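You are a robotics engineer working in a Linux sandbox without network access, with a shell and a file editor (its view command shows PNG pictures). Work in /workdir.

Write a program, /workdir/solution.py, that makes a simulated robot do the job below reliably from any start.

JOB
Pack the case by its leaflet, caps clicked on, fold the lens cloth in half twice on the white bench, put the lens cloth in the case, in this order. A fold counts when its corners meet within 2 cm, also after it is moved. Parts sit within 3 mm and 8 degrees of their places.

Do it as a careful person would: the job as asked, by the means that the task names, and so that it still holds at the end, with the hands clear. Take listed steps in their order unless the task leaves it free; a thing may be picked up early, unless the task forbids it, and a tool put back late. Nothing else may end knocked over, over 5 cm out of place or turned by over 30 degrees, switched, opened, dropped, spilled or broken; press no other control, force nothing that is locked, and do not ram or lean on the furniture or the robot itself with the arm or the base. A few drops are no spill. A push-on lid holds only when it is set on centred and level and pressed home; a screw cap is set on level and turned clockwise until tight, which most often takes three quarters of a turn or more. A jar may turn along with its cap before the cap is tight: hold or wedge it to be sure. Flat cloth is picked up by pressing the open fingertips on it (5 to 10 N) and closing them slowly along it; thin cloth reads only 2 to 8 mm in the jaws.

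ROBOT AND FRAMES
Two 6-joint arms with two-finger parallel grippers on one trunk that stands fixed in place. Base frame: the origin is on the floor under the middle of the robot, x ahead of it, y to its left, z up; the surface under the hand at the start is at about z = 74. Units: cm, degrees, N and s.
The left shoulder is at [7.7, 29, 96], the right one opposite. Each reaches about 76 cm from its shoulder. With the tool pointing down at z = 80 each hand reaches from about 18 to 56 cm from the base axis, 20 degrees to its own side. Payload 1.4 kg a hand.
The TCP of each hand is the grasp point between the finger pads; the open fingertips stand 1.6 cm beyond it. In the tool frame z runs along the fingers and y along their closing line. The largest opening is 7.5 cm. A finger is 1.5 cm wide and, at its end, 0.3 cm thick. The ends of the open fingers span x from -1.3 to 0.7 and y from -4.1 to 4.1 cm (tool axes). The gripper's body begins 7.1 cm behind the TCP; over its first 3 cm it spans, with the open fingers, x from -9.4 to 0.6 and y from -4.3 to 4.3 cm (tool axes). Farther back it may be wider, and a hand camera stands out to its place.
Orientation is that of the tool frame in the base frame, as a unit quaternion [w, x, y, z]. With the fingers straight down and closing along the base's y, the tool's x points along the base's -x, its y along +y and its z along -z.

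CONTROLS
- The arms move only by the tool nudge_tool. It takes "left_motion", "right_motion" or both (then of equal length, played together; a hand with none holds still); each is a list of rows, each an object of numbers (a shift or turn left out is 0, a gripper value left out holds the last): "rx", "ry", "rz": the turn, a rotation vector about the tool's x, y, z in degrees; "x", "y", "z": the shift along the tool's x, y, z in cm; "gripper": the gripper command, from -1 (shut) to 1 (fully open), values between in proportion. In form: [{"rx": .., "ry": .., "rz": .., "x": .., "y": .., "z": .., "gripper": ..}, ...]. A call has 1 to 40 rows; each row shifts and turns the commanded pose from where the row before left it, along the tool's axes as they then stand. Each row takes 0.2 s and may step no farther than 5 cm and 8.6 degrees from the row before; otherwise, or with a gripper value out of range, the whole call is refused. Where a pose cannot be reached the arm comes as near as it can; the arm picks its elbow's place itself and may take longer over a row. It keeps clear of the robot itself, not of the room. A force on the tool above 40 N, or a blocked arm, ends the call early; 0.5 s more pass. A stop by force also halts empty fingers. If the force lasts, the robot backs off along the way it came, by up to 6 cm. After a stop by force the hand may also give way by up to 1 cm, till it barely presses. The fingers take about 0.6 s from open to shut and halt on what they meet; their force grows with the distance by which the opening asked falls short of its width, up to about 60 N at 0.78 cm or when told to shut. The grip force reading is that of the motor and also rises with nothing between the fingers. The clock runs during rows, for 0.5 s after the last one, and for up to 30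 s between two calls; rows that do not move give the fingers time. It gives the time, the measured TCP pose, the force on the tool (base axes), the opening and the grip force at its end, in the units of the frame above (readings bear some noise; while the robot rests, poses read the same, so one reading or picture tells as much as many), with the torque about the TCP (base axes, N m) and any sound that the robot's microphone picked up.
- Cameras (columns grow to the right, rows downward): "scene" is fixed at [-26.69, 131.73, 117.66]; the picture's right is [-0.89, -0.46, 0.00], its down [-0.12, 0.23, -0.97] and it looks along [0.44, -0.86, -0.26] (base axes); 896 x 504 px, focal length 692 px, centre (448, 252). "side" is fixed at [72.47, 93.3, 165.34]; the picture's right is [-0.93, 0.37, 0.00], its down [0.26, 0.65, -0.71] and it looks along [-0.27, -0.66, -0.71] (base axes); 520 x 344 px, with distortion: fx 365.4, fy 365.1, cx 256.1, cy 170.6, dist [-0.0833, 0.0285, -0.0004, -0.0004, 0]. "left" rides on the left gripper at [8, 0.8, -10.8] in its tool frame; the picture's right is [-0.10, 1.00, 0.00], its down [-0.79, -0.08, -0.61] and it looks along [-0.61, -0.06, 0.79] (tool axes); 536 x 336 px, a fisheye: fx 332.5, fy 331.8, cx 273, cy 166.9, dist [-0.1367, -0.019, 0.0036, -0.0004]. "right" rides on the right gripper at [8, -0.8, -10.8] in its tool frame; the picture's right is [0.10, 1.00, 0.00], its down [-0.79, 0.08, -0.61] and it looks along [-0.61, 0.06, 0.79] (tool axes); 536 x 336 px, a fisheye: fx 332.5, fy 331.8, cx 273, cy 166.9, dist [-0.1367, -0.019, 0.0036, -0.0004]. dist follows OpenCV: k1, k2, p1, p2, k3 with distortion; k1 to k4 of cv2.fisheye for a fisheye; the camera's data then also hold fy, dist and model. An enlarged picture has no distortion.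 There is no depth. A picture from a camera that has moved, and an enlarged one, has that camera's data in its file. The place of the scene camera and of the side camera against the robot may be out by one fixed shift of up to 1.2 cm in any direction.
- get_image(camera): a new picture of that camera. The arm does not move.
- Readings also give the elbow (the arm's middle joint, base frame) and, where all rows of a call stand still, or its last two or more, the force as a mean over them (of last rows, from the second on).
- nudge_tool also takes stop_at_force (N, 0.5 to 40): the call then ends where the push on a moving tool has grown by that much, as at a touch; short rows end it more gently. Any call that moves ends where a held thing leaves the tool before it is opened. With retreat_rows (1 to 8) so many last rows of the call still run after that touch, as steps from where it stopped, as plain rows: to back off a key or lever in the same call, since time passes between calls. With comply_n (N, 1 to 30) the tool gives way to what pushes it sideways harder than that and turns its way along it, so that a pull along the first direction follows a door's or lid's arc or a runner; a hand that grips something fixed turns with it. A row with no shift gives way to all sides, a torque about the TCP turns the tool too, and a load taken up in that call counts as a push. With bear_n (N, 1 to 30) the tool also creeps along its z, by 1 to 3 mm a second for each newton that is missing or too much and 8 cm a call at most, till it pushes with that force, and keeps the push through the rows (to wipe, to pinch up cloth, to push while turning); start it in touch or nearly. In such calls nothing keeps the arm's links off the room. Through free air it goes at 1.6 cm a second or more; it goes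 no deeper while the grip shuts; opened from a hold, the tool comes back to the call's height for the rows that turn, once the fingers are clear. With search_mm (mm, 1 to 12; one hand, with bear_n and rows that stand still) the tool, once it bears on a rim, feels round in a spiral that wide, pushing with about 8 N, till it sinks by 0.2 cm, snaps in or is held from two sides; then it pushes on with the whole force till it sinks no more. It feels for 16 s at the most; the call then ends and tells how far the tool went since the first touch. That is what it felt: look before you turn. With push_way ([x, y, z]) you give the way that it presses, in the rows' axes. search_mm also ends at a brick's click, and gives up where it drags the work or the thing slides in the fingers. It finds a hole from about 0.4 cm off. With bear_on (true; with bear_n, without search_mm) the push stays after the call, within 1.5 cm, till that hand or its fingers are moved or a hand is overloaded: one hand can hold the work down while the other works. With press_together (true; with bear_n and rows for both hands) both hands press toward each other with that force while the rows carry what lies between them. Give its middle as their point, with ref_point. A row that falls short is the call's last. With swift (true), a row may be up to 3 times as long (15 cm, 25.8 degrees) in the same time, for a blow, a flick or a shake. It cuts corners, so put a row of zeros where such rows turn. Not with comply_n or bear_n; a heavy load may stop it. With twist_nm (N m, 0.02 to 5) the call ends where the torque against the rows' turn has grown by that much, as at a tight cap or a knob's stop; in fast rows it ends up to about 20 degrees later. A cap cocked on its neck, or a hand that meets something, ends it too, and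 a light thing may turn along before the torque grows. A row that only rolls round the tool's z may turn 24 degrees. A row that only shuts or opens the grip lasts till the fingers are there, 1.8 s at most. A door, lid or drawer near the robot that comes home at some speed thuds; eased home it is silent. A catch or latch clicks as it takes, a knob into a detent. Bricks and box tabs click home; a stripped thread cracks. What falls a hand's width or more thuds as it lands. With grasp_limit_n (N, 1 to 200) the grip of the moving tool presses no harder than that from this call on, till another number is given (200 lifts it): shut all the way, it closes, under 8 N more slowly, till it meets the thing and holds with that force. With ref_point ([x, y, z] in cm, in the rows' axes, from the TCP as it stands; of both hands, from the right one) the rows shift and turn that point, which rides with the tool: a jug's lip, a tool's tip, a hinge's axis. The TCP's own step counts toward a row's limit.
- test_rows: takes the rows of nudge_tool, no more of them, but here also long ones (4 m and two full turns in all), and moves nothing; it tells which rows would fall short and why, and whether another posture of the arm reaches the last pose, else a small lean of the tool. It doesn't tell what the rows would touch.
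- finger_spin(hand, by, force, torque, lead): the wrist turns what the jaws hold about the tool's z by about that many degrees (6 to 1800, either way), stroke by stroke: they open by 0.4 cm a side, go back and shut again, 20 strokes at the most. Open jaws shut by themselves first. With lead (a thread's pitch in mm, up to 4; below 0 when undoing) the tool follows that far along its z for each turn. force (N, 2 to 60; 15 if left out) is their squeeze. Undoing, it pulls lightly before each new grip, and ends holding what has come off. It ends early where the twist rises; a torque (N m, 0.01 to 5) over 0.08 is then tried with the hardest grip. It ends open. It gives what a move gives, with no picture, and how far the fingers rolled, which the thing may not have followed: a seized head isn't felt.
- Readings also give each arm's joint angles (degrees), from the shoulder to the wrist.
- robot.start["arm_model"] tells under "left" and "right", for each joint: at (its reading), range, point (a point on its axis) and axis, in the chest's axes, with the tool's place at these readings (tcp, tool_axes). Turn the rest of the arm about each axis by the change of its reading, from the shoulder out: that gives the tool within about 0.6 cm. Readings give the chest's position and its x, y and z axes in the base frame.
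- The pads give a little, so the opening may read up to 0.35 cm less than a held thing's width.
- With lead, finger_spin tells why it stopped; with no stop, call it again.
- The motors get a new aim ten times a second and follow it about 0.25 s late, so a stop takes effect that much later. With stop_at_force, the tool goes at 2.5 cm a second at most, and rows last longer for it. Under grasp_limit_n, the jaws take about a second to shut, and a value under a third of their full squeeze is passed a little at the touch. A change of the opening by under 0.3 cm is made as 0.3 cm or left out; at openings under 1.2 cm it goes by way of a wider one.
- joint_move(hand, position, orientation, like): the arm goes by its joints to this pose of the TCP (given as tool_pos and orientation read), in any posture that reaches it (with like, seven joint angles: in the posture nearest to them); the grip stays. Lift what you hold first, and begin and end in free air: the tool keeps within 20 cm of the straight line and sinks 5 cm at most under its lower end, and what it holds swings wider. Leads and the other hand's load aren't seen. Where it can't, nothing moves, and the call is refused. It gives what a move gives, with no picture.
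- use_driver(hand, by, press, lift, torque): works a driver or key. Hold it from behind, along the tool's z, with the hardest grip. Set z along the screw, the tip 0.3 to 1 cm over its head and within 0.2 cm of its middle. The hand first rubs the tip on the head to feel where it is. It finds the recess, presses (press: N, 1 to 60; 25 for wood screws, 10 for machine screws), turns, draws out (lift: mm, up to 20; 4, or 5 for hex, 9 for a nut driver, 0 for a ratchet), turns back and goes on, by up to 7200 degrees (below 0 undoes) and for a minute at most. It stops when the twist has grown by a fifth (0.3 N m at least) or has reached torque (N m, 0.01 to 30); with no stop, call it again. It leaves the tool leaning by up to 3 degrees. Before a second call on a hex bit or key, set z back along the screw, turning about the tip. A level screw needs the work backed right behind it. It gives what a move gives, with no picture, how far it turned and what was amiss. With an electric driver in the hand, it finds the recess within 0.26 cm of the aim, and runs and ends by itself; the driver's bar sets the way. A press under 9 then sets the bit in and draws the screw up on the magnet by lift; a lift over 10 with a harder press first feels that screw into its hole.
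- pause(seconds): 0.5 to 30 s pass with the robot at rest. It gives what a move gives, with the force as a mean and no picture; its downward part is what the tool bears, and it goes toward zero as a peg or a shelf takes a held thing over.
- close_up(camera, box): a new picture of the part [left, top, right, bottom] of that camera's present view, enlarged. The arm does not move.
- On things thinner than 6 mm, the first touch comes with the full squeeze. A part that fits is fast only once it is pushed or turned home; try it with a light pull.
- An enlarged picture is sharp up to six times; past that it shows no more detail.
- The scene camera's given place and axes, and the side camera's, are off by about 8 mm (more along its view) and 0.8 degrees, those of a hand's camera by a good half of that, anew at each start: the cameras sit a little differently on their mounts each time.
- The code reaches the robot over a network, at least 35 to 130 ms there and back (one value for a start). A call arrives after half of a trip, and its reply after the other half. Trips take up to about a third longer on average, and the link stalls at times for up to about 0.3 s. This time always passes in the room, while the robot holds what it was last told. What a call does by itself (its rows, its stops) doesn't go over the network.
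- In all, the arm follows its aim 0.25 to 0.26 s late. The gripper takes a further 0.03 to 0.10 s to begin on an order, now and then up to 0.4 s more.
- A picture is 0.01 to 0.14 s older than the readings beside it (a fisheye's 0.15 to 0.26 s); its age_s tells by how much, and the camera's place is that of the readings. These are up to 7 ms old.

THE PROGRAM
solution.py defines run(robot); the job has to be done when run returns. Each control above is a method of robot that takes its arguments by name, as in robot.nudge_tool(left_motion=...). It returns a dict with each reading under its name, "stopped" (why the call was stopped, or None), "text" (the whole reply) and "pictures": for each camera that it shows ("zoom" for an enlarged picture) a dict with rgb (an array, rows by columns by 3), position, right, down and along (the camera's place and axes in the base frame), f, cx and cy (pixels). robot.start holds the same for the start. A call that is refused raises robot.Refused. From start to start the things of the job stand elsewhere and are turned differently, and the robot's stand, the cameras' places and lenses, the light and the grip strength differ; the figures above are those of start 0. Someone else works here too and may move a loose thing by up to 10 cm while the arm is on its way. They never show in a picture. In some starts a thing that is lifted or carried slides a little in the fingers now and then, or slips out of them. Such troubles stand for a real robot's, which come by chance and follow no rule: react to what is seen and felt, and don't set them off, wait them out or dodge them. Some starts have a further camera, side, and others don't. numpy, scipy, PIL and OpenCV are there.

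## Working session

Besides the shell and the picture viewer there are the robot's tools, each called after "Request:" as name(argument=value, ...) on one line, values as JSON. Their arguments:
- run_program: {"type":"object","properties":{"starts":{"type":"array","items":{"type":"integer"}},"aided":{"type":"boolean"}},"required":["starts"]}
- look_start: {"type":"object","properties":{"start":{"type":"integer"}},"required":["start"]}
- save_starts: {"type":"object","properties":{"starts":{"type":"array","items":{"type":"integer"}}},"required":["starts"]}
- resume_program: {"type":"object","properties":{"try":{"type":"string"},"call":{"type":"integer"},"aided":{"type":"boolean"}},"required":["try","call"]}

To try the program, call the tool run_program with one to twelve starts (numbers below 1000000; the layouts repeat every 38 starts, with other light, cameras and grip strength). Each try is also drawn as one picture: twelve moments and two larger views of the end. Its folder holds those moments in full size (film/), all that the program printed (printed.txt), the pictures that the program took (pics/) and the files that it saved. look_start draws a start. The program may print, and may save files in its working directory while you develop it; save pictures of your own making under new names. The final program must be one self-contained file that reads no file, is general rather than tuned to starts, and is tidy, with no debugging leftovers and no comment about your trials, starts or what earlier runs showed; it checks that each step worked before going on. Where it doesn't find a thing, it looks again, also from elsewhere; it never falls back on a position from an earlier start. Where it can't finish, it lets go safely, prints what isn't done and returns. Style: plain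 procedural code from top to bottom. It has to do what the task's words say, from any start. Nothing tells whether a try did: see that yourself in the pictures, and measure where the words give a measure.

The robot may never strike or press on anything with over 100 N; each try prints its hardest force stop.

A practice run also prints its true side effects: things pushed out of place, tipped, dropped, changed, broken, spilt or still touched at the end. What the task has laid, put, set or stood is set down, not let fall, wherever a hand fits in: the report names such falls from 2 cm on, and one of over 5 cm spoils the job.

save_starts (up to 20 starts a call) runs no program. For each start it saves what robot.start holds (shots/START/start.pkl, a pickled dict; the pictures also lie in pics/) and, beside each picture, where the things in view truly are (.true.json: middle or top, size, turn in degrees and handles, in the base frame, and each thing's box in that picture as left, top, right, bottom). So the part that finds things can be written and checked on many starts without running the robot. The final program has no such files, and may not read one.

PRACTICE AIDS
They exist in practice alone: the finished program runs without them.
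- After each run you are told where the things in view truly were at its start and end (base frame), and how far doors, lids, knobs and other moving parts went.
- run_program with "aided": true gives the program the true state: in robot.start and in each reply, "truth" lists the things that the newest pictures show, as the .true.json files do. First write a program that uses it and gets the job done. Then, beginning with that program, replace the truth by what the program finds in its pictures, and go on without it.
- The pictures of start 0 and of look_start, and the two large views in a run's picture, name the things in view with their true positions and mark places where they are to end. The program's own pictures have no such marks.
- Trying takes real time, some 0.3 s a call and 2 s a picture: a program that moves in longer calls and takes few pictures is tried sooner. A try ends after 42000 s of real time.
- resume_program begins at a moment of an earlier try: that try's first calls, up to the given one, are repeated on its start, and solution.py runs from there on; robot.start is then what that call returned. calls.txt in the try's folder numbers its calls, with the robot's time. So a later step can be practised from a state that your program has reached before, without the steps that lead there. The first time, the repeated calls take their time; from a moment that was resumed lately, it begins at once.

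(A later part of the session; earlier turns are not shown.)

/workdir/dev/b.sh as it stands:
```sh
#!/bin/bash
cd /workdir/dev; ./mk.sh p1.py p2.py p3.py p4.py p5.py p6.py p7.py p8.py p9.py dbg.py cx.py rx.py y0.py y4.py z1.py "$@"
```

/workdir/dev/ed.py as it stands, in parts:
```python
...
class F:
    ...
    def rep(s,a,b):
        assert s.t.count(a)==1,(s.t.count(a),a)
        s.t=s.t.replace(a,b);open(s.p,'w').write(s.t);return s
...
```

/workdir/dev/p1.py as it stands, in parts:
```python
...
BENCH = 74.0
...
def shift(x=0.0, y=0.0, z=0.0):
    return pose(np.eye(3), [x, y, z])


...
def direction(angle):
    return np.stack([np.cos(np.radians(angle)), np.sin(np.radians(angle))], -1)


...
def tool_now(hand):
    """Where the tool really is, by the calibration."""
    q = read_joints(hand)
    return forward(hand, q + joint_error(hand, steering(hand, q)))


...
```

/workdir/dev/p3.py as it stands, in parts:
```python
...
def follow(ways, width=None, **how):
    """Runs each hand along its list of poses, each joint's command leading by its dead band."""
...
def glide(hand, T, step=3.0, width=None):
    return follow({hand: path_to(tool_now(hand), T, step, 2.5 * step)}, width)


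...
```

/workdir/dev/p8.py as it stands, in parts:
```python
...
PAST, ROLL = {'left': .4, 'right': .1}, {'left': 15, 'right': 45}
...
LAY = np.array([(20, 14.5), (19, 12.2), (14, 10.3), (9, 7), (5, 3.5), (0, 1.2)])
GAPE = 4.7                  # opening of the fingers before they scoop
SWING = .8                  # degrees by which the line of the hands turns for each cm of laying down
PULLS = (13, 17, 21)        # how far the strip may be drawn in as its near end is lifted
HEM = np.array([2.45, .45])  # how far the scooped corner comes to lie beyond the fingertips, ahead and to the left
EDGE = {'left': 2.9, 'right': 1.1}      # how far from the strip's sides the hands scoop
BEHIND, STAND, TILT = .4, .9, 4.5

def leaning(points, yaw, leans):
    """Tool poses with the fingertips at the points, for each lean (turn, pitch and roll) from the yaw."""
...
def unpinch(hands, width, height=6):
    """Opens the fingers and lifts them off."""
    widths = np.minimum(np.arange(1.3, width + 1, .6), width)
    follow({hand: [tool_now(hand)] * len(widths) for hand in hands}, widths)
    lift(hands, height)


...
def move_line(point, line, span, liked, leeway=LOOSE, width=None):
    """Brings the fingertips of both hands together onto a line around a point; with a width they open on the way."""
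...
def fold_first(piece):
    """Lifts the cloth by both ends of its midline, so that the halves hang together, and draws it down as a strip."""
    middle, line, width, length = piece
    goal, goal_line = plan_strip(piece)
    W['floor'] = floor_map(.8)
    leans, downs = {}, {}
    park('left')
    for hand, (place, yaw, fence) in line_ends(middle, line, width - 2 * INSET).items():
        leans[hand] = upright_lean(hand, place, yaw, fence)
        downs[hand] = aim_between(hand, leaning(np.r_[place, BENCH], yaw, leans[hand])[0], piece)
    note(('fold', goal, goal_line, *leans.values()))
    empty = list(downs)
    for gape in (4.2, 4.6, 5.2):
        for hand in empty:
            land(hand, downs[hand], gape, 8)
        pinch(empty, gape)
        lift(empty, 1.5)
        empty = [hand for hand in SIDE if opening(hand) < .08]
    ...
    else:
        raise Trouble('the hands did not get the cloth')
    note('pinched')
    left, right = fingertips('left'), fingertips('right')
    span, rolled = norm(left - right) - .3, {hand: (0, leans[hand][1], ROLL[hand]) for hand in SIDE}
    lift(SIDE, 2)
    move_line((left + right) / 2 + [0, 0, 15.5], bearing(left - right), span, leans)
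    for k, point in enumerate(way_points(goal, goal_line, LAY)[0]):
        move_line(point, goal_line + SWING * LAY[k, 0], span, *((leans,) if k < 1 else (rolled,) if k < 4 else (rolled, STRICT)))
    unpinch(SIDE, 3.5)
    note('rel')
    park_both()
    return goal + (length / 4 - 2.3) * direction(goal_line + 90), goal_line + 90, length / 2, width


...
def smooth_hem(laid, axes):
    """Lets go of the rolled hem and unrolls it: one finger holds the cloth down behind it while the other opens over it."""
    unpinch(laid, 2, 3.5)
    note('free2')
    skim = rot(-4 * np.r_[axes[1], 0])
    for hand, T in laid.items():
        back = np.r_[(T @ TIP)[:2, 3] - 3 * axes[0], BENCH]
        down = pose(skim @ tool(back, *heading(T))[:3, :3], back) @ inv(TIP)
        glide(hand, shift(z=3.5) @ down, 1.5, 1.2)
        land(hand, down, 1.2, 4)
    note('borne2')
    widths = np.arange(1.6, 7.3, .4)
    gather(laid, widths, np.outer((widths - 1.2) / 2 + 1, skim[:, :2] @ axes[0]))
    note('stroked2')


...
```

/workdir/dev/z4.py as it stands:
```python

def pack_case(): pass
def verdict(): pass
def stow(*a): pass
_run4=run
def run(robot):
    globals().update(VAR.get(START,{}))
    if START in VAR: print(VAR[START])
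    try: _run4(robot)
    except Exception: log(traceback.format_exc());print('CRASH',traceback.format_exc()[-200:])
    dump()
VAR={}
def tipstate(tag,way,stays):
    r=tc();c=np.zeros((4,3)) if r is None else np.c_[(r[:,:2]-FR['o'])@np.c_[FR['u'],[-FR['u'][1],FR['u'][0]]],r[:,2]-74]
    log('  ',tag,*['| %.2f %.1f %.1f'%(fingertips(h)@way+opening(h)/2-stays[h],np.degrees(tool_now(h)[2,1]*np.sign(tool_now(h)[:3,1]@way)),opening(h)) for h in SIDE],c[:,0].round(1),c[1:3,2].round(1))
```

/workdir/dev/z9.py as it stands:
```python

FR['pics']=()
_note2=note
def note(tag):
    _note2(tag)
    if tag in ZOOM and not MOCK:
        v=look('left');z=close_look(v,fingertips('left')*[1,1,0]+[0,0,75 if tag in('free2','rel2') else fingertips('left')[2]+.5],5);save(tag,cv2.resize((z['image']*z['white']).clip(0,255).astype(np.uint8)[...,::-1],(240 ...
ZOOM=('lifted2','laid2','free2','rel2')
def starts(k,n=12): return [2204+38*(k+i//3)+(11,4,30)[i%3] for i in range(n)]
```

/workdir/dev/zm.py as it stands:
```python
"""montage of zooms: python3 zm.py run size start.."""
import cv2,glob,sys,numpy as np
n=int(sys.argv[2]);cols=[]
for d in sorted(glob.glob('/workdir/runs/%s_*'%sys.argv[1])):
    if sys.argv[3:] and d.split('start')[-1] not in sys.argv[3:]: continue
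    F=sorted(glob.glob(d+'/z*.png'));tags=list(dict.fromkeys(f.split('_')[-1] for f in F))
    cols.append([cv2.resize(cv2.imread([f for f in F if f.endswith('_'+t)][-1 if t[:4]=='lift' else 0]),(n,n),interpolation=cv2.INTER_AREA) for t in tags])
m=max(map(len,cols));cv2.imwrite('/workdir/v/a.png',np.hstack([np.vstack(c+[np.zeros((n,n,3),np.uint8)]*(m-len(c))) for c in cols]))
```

```bash
cd /workdir/dev; python3 zm.py 107 160; grep -v '^  ' /workdir/runs/107_start2892/log.txt | cut -c1-220 | tail -32
```

```text
STAGE PACKED call 34 62.3 179 None
cost reach the cloth with both hands -0.5
STAGE FLAT call 38 84.6 200 (array([46.74, 25.98]), 88.85424041748047, 28.019296646118164, 28.064285278320312)
cost lay down the folded cloth 0.6
cost look at the cloth 0.7
aim right [61.04 11.48] [32.4  12.96] -0.41678568262328863
cost look at the cloth 0.5
aim left [60.33 38.67] [32.49 40.13] 0.9382678744729941
fold [46.5  13.78] 0 [ 0. 40.  0.] [ 0. 15.  0.]
STAGE STRIP call 75 201.4 567 (array([46.74, 19.57]), 89.4437484741211, 14.411919593811035, 28.416114807128906)
strip   u [28.7  0.5  0.  28.1] v [ 0.3  0.   0.  -0.3] z [0.2 0.2 0.1 0.1] max 28.7 w 7.48 7.5 [14.4 -1.5 16.4] 75
cost fold the strip 0.5
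cost look at the cloth 0.7
aim right [32.46 12.5 ] [32.62 13.  ]
cost look at the cloth 0.9
aim left [32.6  26.91] [32.5  26.76]
landed2 u [28.7  0.5  0.  28.1] v [ 0.3  0.   0.  -0.3] z [0.2 0.2 0.1 0.1] max 28.7 w 5.86 5.88 [-0.4 -2.3 -0.2] 90
shut2   u [28.3  2.   2.4 27.9] v [ 0.4 -0.5 -0.1 -0.3] z [0.2 0.8 0.1 0.1] max 26.3 w 0.38 0.48 [ 2.  -2.2 -0.2] 96
aim behind 0.0
lifted2 u [28.4  3.   3.5 27.9] v [ 0.4 -0.4  0.  -0.3] z [0.2 4.8 4.1 0.1] max 25.8 w 0.38 0.46 [ 3.  -2.3  3.9] 98
way2    u [14.9 -1.1 -0.7 14.6] v [ 2.3 -0.5 -0.1  1.6] z [ 0.2 11.6 10.8  0.1] max 19.8 w 0.38 0.46 [-1.  -2.3 10.4] 102
aim far [48.04 29.16] [47.44 29.17] 2.8
aim far [47.44 29.17] [47.69 29.11] 2.8
aim far [47.69 29.11] [47.89 29.06] 2.8
aim far [47.89 29.06] None 2.8
laid2   u [15.5 12.  12.4 14.6] v [2.4 1.7 2.1 1.6] z [0.2 1.8 1.1 0.1] max 3.9 w 0.38 0.46 [12.  -0.3  0.8] 113
free2   u [15.5 15.  14.4 14.6] v [2.4 2.2 2.6 1.6] z [0.1 1.6 1.7 0.1] max 2.0 w 1.89 1.89 [11.8 -0.3  4.1] 117
borne2  u [15.5  8.7 10.8 14.6] v [2.4 1.8 2.3 1.7] z [0.2 1.3 0.3 0.1] max 6.9 w 1.18 1.13 [ 9.  -0.2 -0.1] 132
stroked2 u [15.3  8.  10.5 14.4] v [2.4 2.2 2.4 1.7] z [0.2 0.6 0.3 0.1] max 7.3 w 7.25 7.16 [11.7 -0.1  0. ] 133
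rel2    u [15.3  8.8 10.7 14.4] v [2.1 1.9 1.5 1.4] z [0.2 0.8 0.4 0.1] max 6.5 w 7.25 7.16 [11.8 -0.   6.9] 134
STAGE PACKET call 141 298.3 886 (array([40.34, 20.92]), 87.79740142822266, 13.825947761535645, 12.865118980407715)
```

View /workdir/v/a.png

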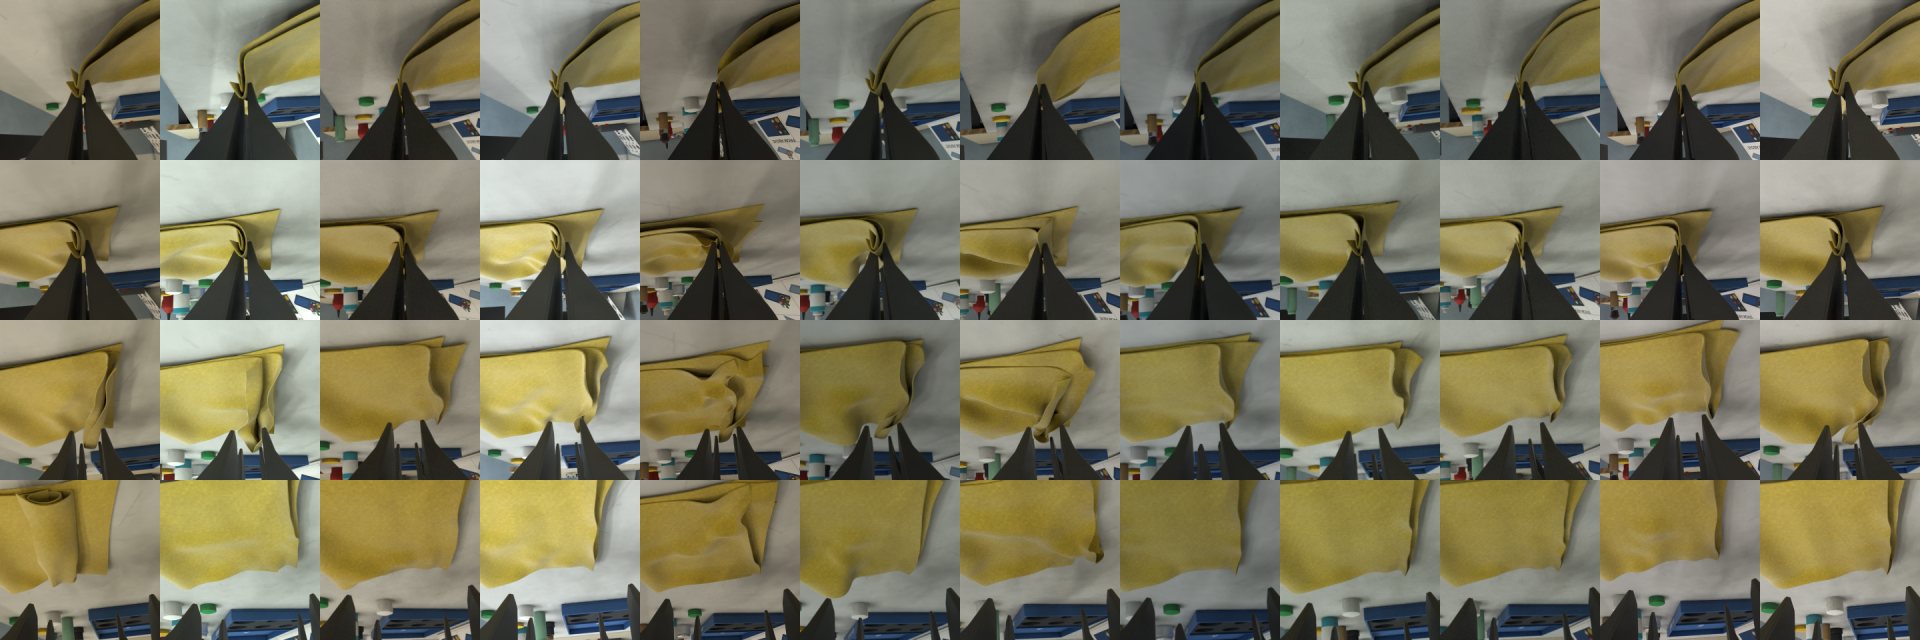

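```bash
cd /workdir/runs; for r in $(ls | cut -d_ -f1 | sort -u); do k=$(cat ${r}_*/printed.txt 2>/dev/null | grep -o "'[A-Z_0-9]*':" | sort -u | tr -d "':" | tr '\n' ' '); [ -n "$k" ] && echo "$r $k"; done; cat ../dev/sw.py ../dev/sw2.py
```

```text
081 T 
082 T U 
097 GAPE HEM SHUT SINGLE STROKE 
100 HEM 
101 EDGE 
102 BACK SKIM 
103 KINDS 
104 ASIDE BEHIND EDGE 
107 GAPE STAND SWING TILT 
from stg import *
T=[]
for r in range(int(sys.argv[1]),int(sys.argv[2])+1):
    for d in sorted(glob.glob('/workdir/runs/%03d_*'%r)):
        try: R=rows(d+'/log.txt');u,v,z,*o=R['strip'][0];S=R['shut2'][0];E=R['rel2'][0];L=R['lifted2'][0]
        except Exception: continue
        T.append((u[1]-u[2],v[1]-v[2],S[4],len(R['shut2']),E[3],r,int(d[-4:].strip('t')),E[0][1]-E[0][2]+E[0][0]-E[0][3]))
T=np.array(sorted(T));np.save('/tmp/T.npy',T)
for s in np.unique(T[:,0].round(1)):
    t=T[T[:,0].round(1)==s];print('%+.1f'%s,' '.join('%d%s:%.1f'%(x[2]*100,'*'*int(x[3]-1),x[4]) for x in t[t[:,2].argsort()]))
import pickle,glob,sys,numpy as np
from stg import f
from numpy.linalg import norm
R=[]
for p in sorted(glob.glob('/workdir/runs/%s_*/sw.pkl'%sys.argv[1])):
    for k,(i,a,c1,w) in enumerate(pickle.load(open(p,'rb'))):
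        c=a[:,4:].reshape(-1,4,3);d=(c[-1,0]-c[-1,3])-(c[0,0]-c[0,3])
        R.append((i,p.split('start')[1][:4],k,'n '+f(*(c[0,1]-c[0,2])[:2]),'pos '+f(*a[[1,2,4],0]),'roll %.1f %.1f %.1f'%tuple(a[1:4,1]),'slid '+f(c[-1,3,0]-c[0,3,0]),'far '+f(*d[:2]),'z %.1f %.1f'%tuple(c1[1:3,2]),'w',w,'OK' if min(c1[1:3,2])>2.5 and norm(d[:2])<.8 else '--'))
for r in sorted(R): print(*r)
```

```bash
cd /workdir/dev; cat p3.py; cat ed.py
```

```text
# ---------------------------------------------------------------- moving the arms

SLACK = np.array([.15, .9, .3, .45, .45, .4])       # degrees by which each joint trails its command
STIFFNESS = np.array([1.4, 1.4, 1.4, .175, .175, .175])     # N m per degree


def call(tool_name, **arguments):
    try:
        W['reply'] = getattr(W['robot'], tool_name)(**arguments)
    except W['robot'].Refused as refusal:
        raise Trouble('the robot refused a move: %s' % refusal)
    W['heard'] += ' '.join(line for line in W['reply']['text'].split('\n') if line.startswith('heard'))
    return W['reply']


def path_to(A, B, step=3.0, turn=6.0, least=1):
    """Poses along the straight way from A to B, without A."""
    v = between(A, B)
    n = max(least, int(np.ceil(max(norm(v[:3]) / step, norm(v[3:]) / turn))))
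    return [A @ twist(v * k / n) for k in range(1, n + 1)]


def paths_to(starts, ends, step=3.0, turn=6.0):
    """Straight ways for each hand in ends, all with the same number of poses."""
    n = max(len(path_to(starts[hand], T, step, turn)) for hand, T in ends.items())
    return {hand: path_to(starts[hand], T, step, turn, n) for hand, T in ends.items()}


def send(angles, widths=None, **how):
    """Commands each hand through its list of joint angles; tells whether all rows ran."""
    poses, grips = {hand: [W['command'][hand]] for hand in angles}, []
    for i, row in enumerate(zip(*angles.values())):
        ways = paths_to({hand: way[-1] for hand, way in poses.items()},
                        {hand: forward(hand, q) for hand, q in zip(angles, row)}, 4.9, 8.4)
        for hand, way in ways.items():
            poses[hand] += way
        grips += [{} if widths is None else {'gripper': float(min(2 * widths[i] / FULL_OPEN - 1, 1))}] * len(way)
    for i in range(0, len(grips), 40):
        rows = {hand + '_motion': [dict(zip(('x', 'y', 'z', 'rx', 'ry', 'rz'), map(float, between(A, B))), **grip)
                                   for A, B, grip in zip(way[i:], way[i + 1:], grips[i:i + 40])]
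                for hand, way in poses.items()}
        reply = call('nudge_tool', **rows, **how, grasp_limit_n=max(W['squeeze'][hand] for hand in angles))
        for hand, way in poses.items():
            W['command'][hand] = way[:i + 41][-1]
            if read_joints(hand)[2] < 16:       # an elbow that is past straight doesn't come back by itself
                anchor(hand, W['command'][hand])
            elif reply['stopped'] or how or 'out of reach' in reply['text'] or hand in W['adrift']:
                anchor(hand, read_pose(hand))
        if reply['stopped']:
            for hand in SIDE.keys() - poses:        # a stop also cancels the command of a hand at rest
                anchor(hand, W['command'][hand])
            return False
    return True


def learn_sag(hand, before):
    """Updates the middle of each joint's dead band from a move in free air that began at these angles."""
    q, sag = read_joints(hand), W['sag'][hand]
    lag = joints_for(hand, W['command'][hand]) - q
    found = np.where(abs(q - before) > .12, lag - SLACK * np.sign(q - before), np.clip(sag, lag - SLACK, lag + SLACK))
    W['sag'][hand] = np.clip(sag + .3 * (found - sag), -1.5, 1.5)


def within_limits(q):
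    """The nearest joint angles that are safe; an arm that is too short still points the same way."""
    bend = np.clip(27 - q[2], 0, 13)
    return np.clip(q - [0, bend / 2, 0, bend / 2, 0, 0], LIMITS[:, 0] + [1, 1, 25, 1, 1, 1], LIMITS[:, 1] - 1)


def motor_angles(hand, T):
    """What the joints read when the tool really is at the pose, or as near to it as they go."""
    q = real = within_limits(joints_for(hand, T))
    for _ in range(4):
        q = within_limits(real - joint_error(hand, steering(hand, q)))
    return q


def anchor(hand, command):
    """Commands a pose by the joints, after which the commanded pose is known exactly; if refused, it is adrift."""
    W['command'][hand] = command
    W['adrift'].add(hand)
    with contextlib.suppress(Trouble):
        call('joint_move', hand=hand, position=command[:3, 3].tolist(), like=np.insert(joints_for(hand, command), 2, 0).tolist(),
             orientation=np.roll(Rotation.from_matrix(command[:3, :3]).as_quat(), 1).tolist())
        W['adrift'].remove(hand)


def follow(ways, width=None, **how):
    """Runs each hand along its list of poses, each joint's command leading by its dead band."""
    angles = {}
    for hand, poses in ways.items():
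        q = np.array([read_joints(hand)] + [motor_angles(hand, T) for T in poses])
        angles[hand] = q[1:] + W['sag'][hand] + SLACK * np.tanh(np.diff(q, axis=0) / .05)
    return send(angles, None if width is None else np.broadcast_to(width, len(poses)), **how)


def glide(hand, T, step=3.0, width=None):
    return follow({hand: path_to(tool_now(hand), T, step, 2.5 * step)}, width)


def set_fingers(hand, widths):
    """Runs the fingers through the widths while the arm's command stays."""
    return send({hand: [joints_for(hand, W['command'][hand])] * len(widths)}, widths)


def miss_of(hand, goal, grip):
    """Shift and turn (base axes) still needed to bring the frame grip, which rides on the tool, to the goal."""
    now = tool_now(hand) @ grip
    v = between(now, goal)
    return np.r_[now[:3, :3] @ v[:3], now[:3, :3] @ v[3:]]


def settle(hand, goal, grip=np.eye(4), within=(.1, .1, .2, 1.5, 1.5, 3), tries=8):
    """Brings the frame grip to the goal although the joints stick and slip, by moving few of them at a time."""
    extra = np.zeros(6)
    for _ in range(tries):
        miss = miss_of(hand, goal, grip) / within
        if max(norm(miss[:2]), *abs(miss[2:])) < 1:
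            return True
        q = read_joints(hand)
        now = tool_now(hand)
        J = jacobian(hand, joints_for(hand, now), shift(*(now @ grip)[:3, 3])) / np.array(within)[:, None]
        options = []
        for subset in range(1, 64):
            moving = np.array([subset >> i & 1 for i in range(6)], bool)
            K = J * moving
            step = np.linalg.solve(K.T @ K + .05 * np.eye(6), K.T @ miss)
            step = np.sign(step) * np.maximum(abs(step), np.minimum(SLACK, .3))
            options.append((((miss - K @ step) ** 2).sum() + ((K * np.minimum(SLACK, .3) / 2) ** 2).sum(), step))
        step = min(options, key=lambda option: option[0])[1]
        if not send({hand: [q + step + W['sag'][hand] + np.sign(step) * (SLACK + extra)]}):
            return False
        learn_sag(hand, q)
        stuck = (step != 0) & ((read_joints(hand) - q) * np.sign(step) < .12)
        extra = np.where(stuck, np.minimum(extra + .1, .6), 0)
    return False


# ---------------------------------------------------------------- keeping clear

def hand_points(width):
    """Points on the outside of the fingers, the palm, the wrist and the camera, in the tool frame."""
    points = []
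    for z in (1.6, 1, .3, -.5, -1.5, -2.8, -4.2, -5.6, -7.1):
        front, thick = -.9 + .98 * (z - 1.6), .35 + .22 * (1.6 - z)
        points += [(x, s * (width / 2 + y), z) for x in np.linspace(front, .7, 2 + int((.7 - front) / 1.3))
                   for y in (0, thick) for s in (1, -1)]
    points += [(x, y, z) for x in np.linspace(-9.4, .7, 6) for y in np.linspace(-4.5, 4.5, 7) for z in (-7.1, -10.1)]
    points += [(-4.4 + r * np.cos(t), r * np.sin(t), z) for r, z in ((3.2, -13), (4.5, -16), (4.5, -20), (4.5, -24))
               for t in np.arange(12) * np.pi / 6]
    points += [(x, y, z) for x in (2.5, 4.5, 6.5, 8.3, 10.2) for y in (-2.3, -.8, .8, 2.3) for z in (-10.2, -13)]
    return np.array(points)


@functools.lru_cache()
def few_hand_points(width):
    points = hand_points(width)
    return points[np.union1d(ConvexHull(points).vertices, range(0, len(points), 3))]


def part_points(name):
    return np.vstack([ring_points(0, 0, z, r, 1)[:, :3] for z, r in SHAPE[name] if r > 0])


def obstacles(points, skip=()):
    """For each of the blocks and discs that the scene is made of: how far beside it the points lie, and its top."""
    def beside(xy, middle, half):
        return np.maximum(abs(xy[..., 0] - middle[0]) - half[0], abs(xy[..., 1] - middle[1]) - half[1])

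    yield beside(points, (0, 0), (17, 45)), 86.5                        # the robot's own beam and shoulders
    yield np.hypot(points[..., 0] - 6.5, abs(points[..., 1]) - 30) - 5.5, 140.0
    for name, T in W['scene'].items():
        if name == 'case':
            local = apply(inv(T), points)
            edge = beside(local, (0, 0), CASE_HALF)
            yield edge, BENCH + FOAM_TOP
            yield abs(edge + .18) - .18, BENCH + CASE_RIM
            yield beside(local, (0, 3.08), (CASE_HALF[0], .18)), BENCH + DIVIDER
            for front, top in ((13, 4), (14.5, 8), (16, 13), (18, 28)):     # the leaflet leans back behind the case
                yield beside(local, (front + 20, 3), (20, 28)), BENCH + top
        elif name not in skip:
            outline = np.vstack([SHAPE[name], (SHAPE[name][1:] + SHAPE[name][:-1]) / 2])
            if T[2, 2] > .95:
                distance = norm(points[..., :2] - T[:2, 3])
                for z, r in outline:
                    if ((outline >= (z, r)).all(1)).sum() == 1:
                        yield distance - r, T[2, 3] + z
            else:
                for z, r in outline:
                    middle = apply(T, [0, 0, z])
                    yield norm(points[..., :2] - middle[:2]) - r, middle[2] + r * norm(T[:2, 2])


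def floor_under(points, margin, skip=()):
    """The height of the highest thing within the margin of each point, seen from above."""
    height = np.full(points.shape[:-1], BENCH)
    for distance, top in obstacles(points, skip):
        height[(distance < margin) & (height < top)] = top
    return height


def floor_map(margin, skip=()):
    return floor_under(grid_points(*[np.arange(-100, 100, .4)] * 2), margin, skip).reshape(500, 500)


def on_map(heights, points):
    return heights[tuple(np.clip(points[..., i] * 2.5 + 250.5, 0, 499).astype(int) for i in (0, 1))]


def crowding(clouds, skip=()):
    """For each cloud of points a cost that grows as it nears things; about 1 where it all but touches one."""
    cost = np.exp((BENCH - clouds[..., 2].min(-1)) / .3)
    for distance, top in obstacles(clouds, skip):
        cost += np.exp(np.minimum(-np.maximum(distance, clouds[..., 2] - top).min(-1) / .3, 9))
    return cost


def placed_points(poses, points):
    return np.einsum('nij,kj->nki', poses[:, :3, :3], points) + poses[:, None, :3, 3]


def heading(T):
    """Yaw and pitch of a tool pose."""
    yaw = np.degrees(np.arctan2(-T[0, 1], T[1, 1]))
    along = rot([0, 0, -yaw]) @ T[:3, 2]
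    return np.array([yaw, np.degrees(np.arctan2(along[0], -along[2]))])


def route(hand, A, B, width, load=()):
    """Poses from A to B along the lowest and shortest curve that clears everything, or None.

    load is a held thing's name and points on it, in the tool frame.
    """
    points = np.vstack([hand_points(width), *load[1:]])
    qa, qb = joints_for(hand, A), joints_for(hand, B)
    t = np.linspace(0, 1, 20 + int(max(norm(B[:2, 3] - A[:2, 3]), norm(qb - qa) / 4)))[:, None]
    poses = np.array([forward(hand, q) for q in qa + t * (qb - qa)])
    cloud = placed_points(poses, points) - poses[:, None, :3, 3]
    pulls = np.array([(0, 0)] + [(r * np.cos(a), r * np.sin(a)) for r in (10, 24) for a in np.arange(8) * np.pi / 4])
    ways = (A[:2, 3] + t * t * (3 - 2 * t) * (B[:2, 3] - A[:2, 3]) + 3 * t * (1 - t) ** 2 * pulls[:, None, None]
            + 3 * t * t * (1 - t) * pulls[:, None]).reshape(-1, len(t), 2)
    run = np.cumsum(norm(np.diff(ways, axis=1, prepend=ways[:, :1])), 1)
    swept = ways[:, :, None] + cloud[..., :2]
    poses, options = np.tile(poses, (len(ways), 1, 1, 1)), []
    for margin, penalty in ((2.2, 0), (1.5, 2), (.9, 6), (.4, 12)):
        need = (on_map(floor_map(margin, load[:1]), swept) + margin - cloud[..., 2]).max(-1)
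        need = np.maximum(need, min(A[2, 3], B[2, 3]))
        need[:, [0, -1]] = np.maximum(need[:, [0, -1]], [A[2, 3], B[2, 3]])
        heights = (need[:, None] - np.maximum(abs(run[..., None] - run[:, None]) - 1.2, 0)).max(-1)
        poses[..., :3, 3] = np.dstack([ways, heights])
        room = joint_room(hand, poses).min(1)
        cost = (penalty + .12 * run[:, -1] + heights.max(1) / 2 + heights.mean(1) / 2 + np.maximum(4 - room, 0) / 2
                + np.where(room > min(0, *joint_room(hand, np.array([A, B]))) - 4, 0, np.inf))
        options.append((cost.min(), poses[cost.argmin()].copy()))
        if cost.min() < heights.min() + 12:
            break
    cost, poses = min(options, key=lambda option: option[0])
    if np.isinf(cost):
        return None
    poses = np.array([A] + path_to(A, poses[0], .5) + list(poses) + path_to(poses[-1], B, .5))
    rows = np.cumsum(np.maximum(norm(np.diff(poses[:, :3, 3], axis=0)) / (2 if load else 3),
                                abs(np.diff(joints_for(hand, poses), axis=0)).max(1) / 7))
    return list(poses[1:][np.diff(np.floor(rows), prepend=0) > 0]) + [B]


def travel(hand, T, width=None, load=()):
    for _ in range(2):
        poses = route(hand, tool_now(hand), T, max(opening(hand), width or 0), load)
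        if poses is None:
            break
        if not follow({hand: poses}, width):
            raise Trouble('the %s hand met something on its way' % hand)
        if norm((read_pose(hand) - forward(hand, motor_angles(hand, T)))[:3, 3]) < 5:
            return
        glide(hand, shift(4, 0, 3) @ tool_now(hand), 1)     # away from the robot's body, near which the arm halts
    raise Trouble('there is no free way for the %s hand' % hand)


def back_off():
    """Lifts the empty hands that are low, after something has gone amiss."""
    for hand in SIDE:
        W['squeeze'][hand] = 200
        if tool_now(hand)[2, 3] < BENCH + 12:
            set_fingers(hand, [max(opening(hand), 4)] * 2)
            glide(hand, shift(z=6) @ tool_now(hand), 1)


def park(hand):
    """Takes the hand out of the way, to where its camera overlooks the case."""
    place = np.array([26, 44 * SIDE[hand], 103])
    target = apply(W['scene'].get('case', shift(55, -20)), [-3, 6, 0])
    travel(hand, tool(place, bearing(target - place), 25), FULL_OPEN)


def park_both():
    park('left')
    park('right')
    W['active'] = None


import sys
class F:
    def __init__(s,p): s.p='/workdir/dev/'+p;s.t=open(s.p).read()
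    def rep(s,a,b):
        assert s.t.count(a)==1,(s.t.count(a),a)
        s.t=s.t.replace(a,b);open(s.p,'w').write(s.t);return s
    def fn(s,name,new):
        a=s.t.index('def %s('%name);b=s.t.find('\n\n\n',a);b=len(s.t) if b<0 else b
        s.t=s.t[:a]+new.strip('\n')+(s.t[b:] or '\n');open(s.p,'w').write(s.t)
    def add(s,new): s.t=s.t.rstrip('\n')+'\n\n\n'+new.strip('\n')+'\n\n\n';open(s.p,'w').write(s.t)
```

```bash
cd /workdir/dev; cp p8.py p8_v14.py; python3 - <<'E'
from ed import F
f=F('p8.py')
f.rep("GAPE = 4.7 ","GAPE = 5.9 ").rep("BEHIND, STAND, TILT = .4, .9, 4.5","BEHIND, STAND, TILT = .4, 2.1, 4.0\nSKEW, DRIFT = 0, 0").rep("HEM = np.array([2.45, .45])  #","HEM = np.array([2.7, .45])  #")
f.rep("leaning(np.r_[place, BENCH], yaw, leans[hand])[0], piece)","leaning(np.r_[place, BENCH], yaw + SKEW, leans[hand])[0], piece)")
f.rep("        move_line(point, goal_line + SWING * LAY[k, 0], span,","        move_line(point + np.r_[DRIFT * LAY[k, 0] * direction(goal_line), 0], goal_line + SWING * LAY[k, 0], span,")
f.rep("    unpinch(laid, 2, 3.5)\n","    unpinch(laid, 2, 1.5)\n    follow({hand: [shift(z=z) @ tool_now(hand) for z in (.7, 1.4, 2.3, 3.5)] for hand in laid}, 3.5)\n")
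f.rep("        glide(hand, shift(z=3.5) @ down, 1.5, 1.2)\n","        glide(hand, shift(z=5) @ down, 1.5)\n")
E
cat > v.py <<'E'


V=[dict(SWING=1.4),dict(SKEW=10),dict(SKEW=-10),dict(DRIFT=.25),dict(DRIFT=-.25),dict(ROLL={'left':45,'right':45})]
VAR=dict(zip(starts(22),[V[i//2] for i in range(12)]))
if MOCK: globals().update(SWING=1.4,DRIFT=-.25,SKEW=10)
E
./b.sh z4.py z9.py v.py; timeout 550 python3 mock.py 11 | tail -5 | cut -c1-200
```

```text
MOCK 11 done 86 calls 220 s sim 60 s real
```

```bash
cd /workdir/dev; python3 - <<'E'
from ed import F
F('p8.py').rep("        glide(hand, shift(z=5) @ down, 1.5)\n","        glide(hand, shift(z=5) @ down, 1.5, 1.2)\n")
E
./b.sh z4.py z9.py v.py; python3 -c "
print([2204+38*(22+i//3)+(11,4,30)[i%3] for i in range(12)])"
```

```text
[3051, 3044, 3070, 3089, 3082, 3108, 3127, 3120, 3146, 3165, 3158, 3184]
```

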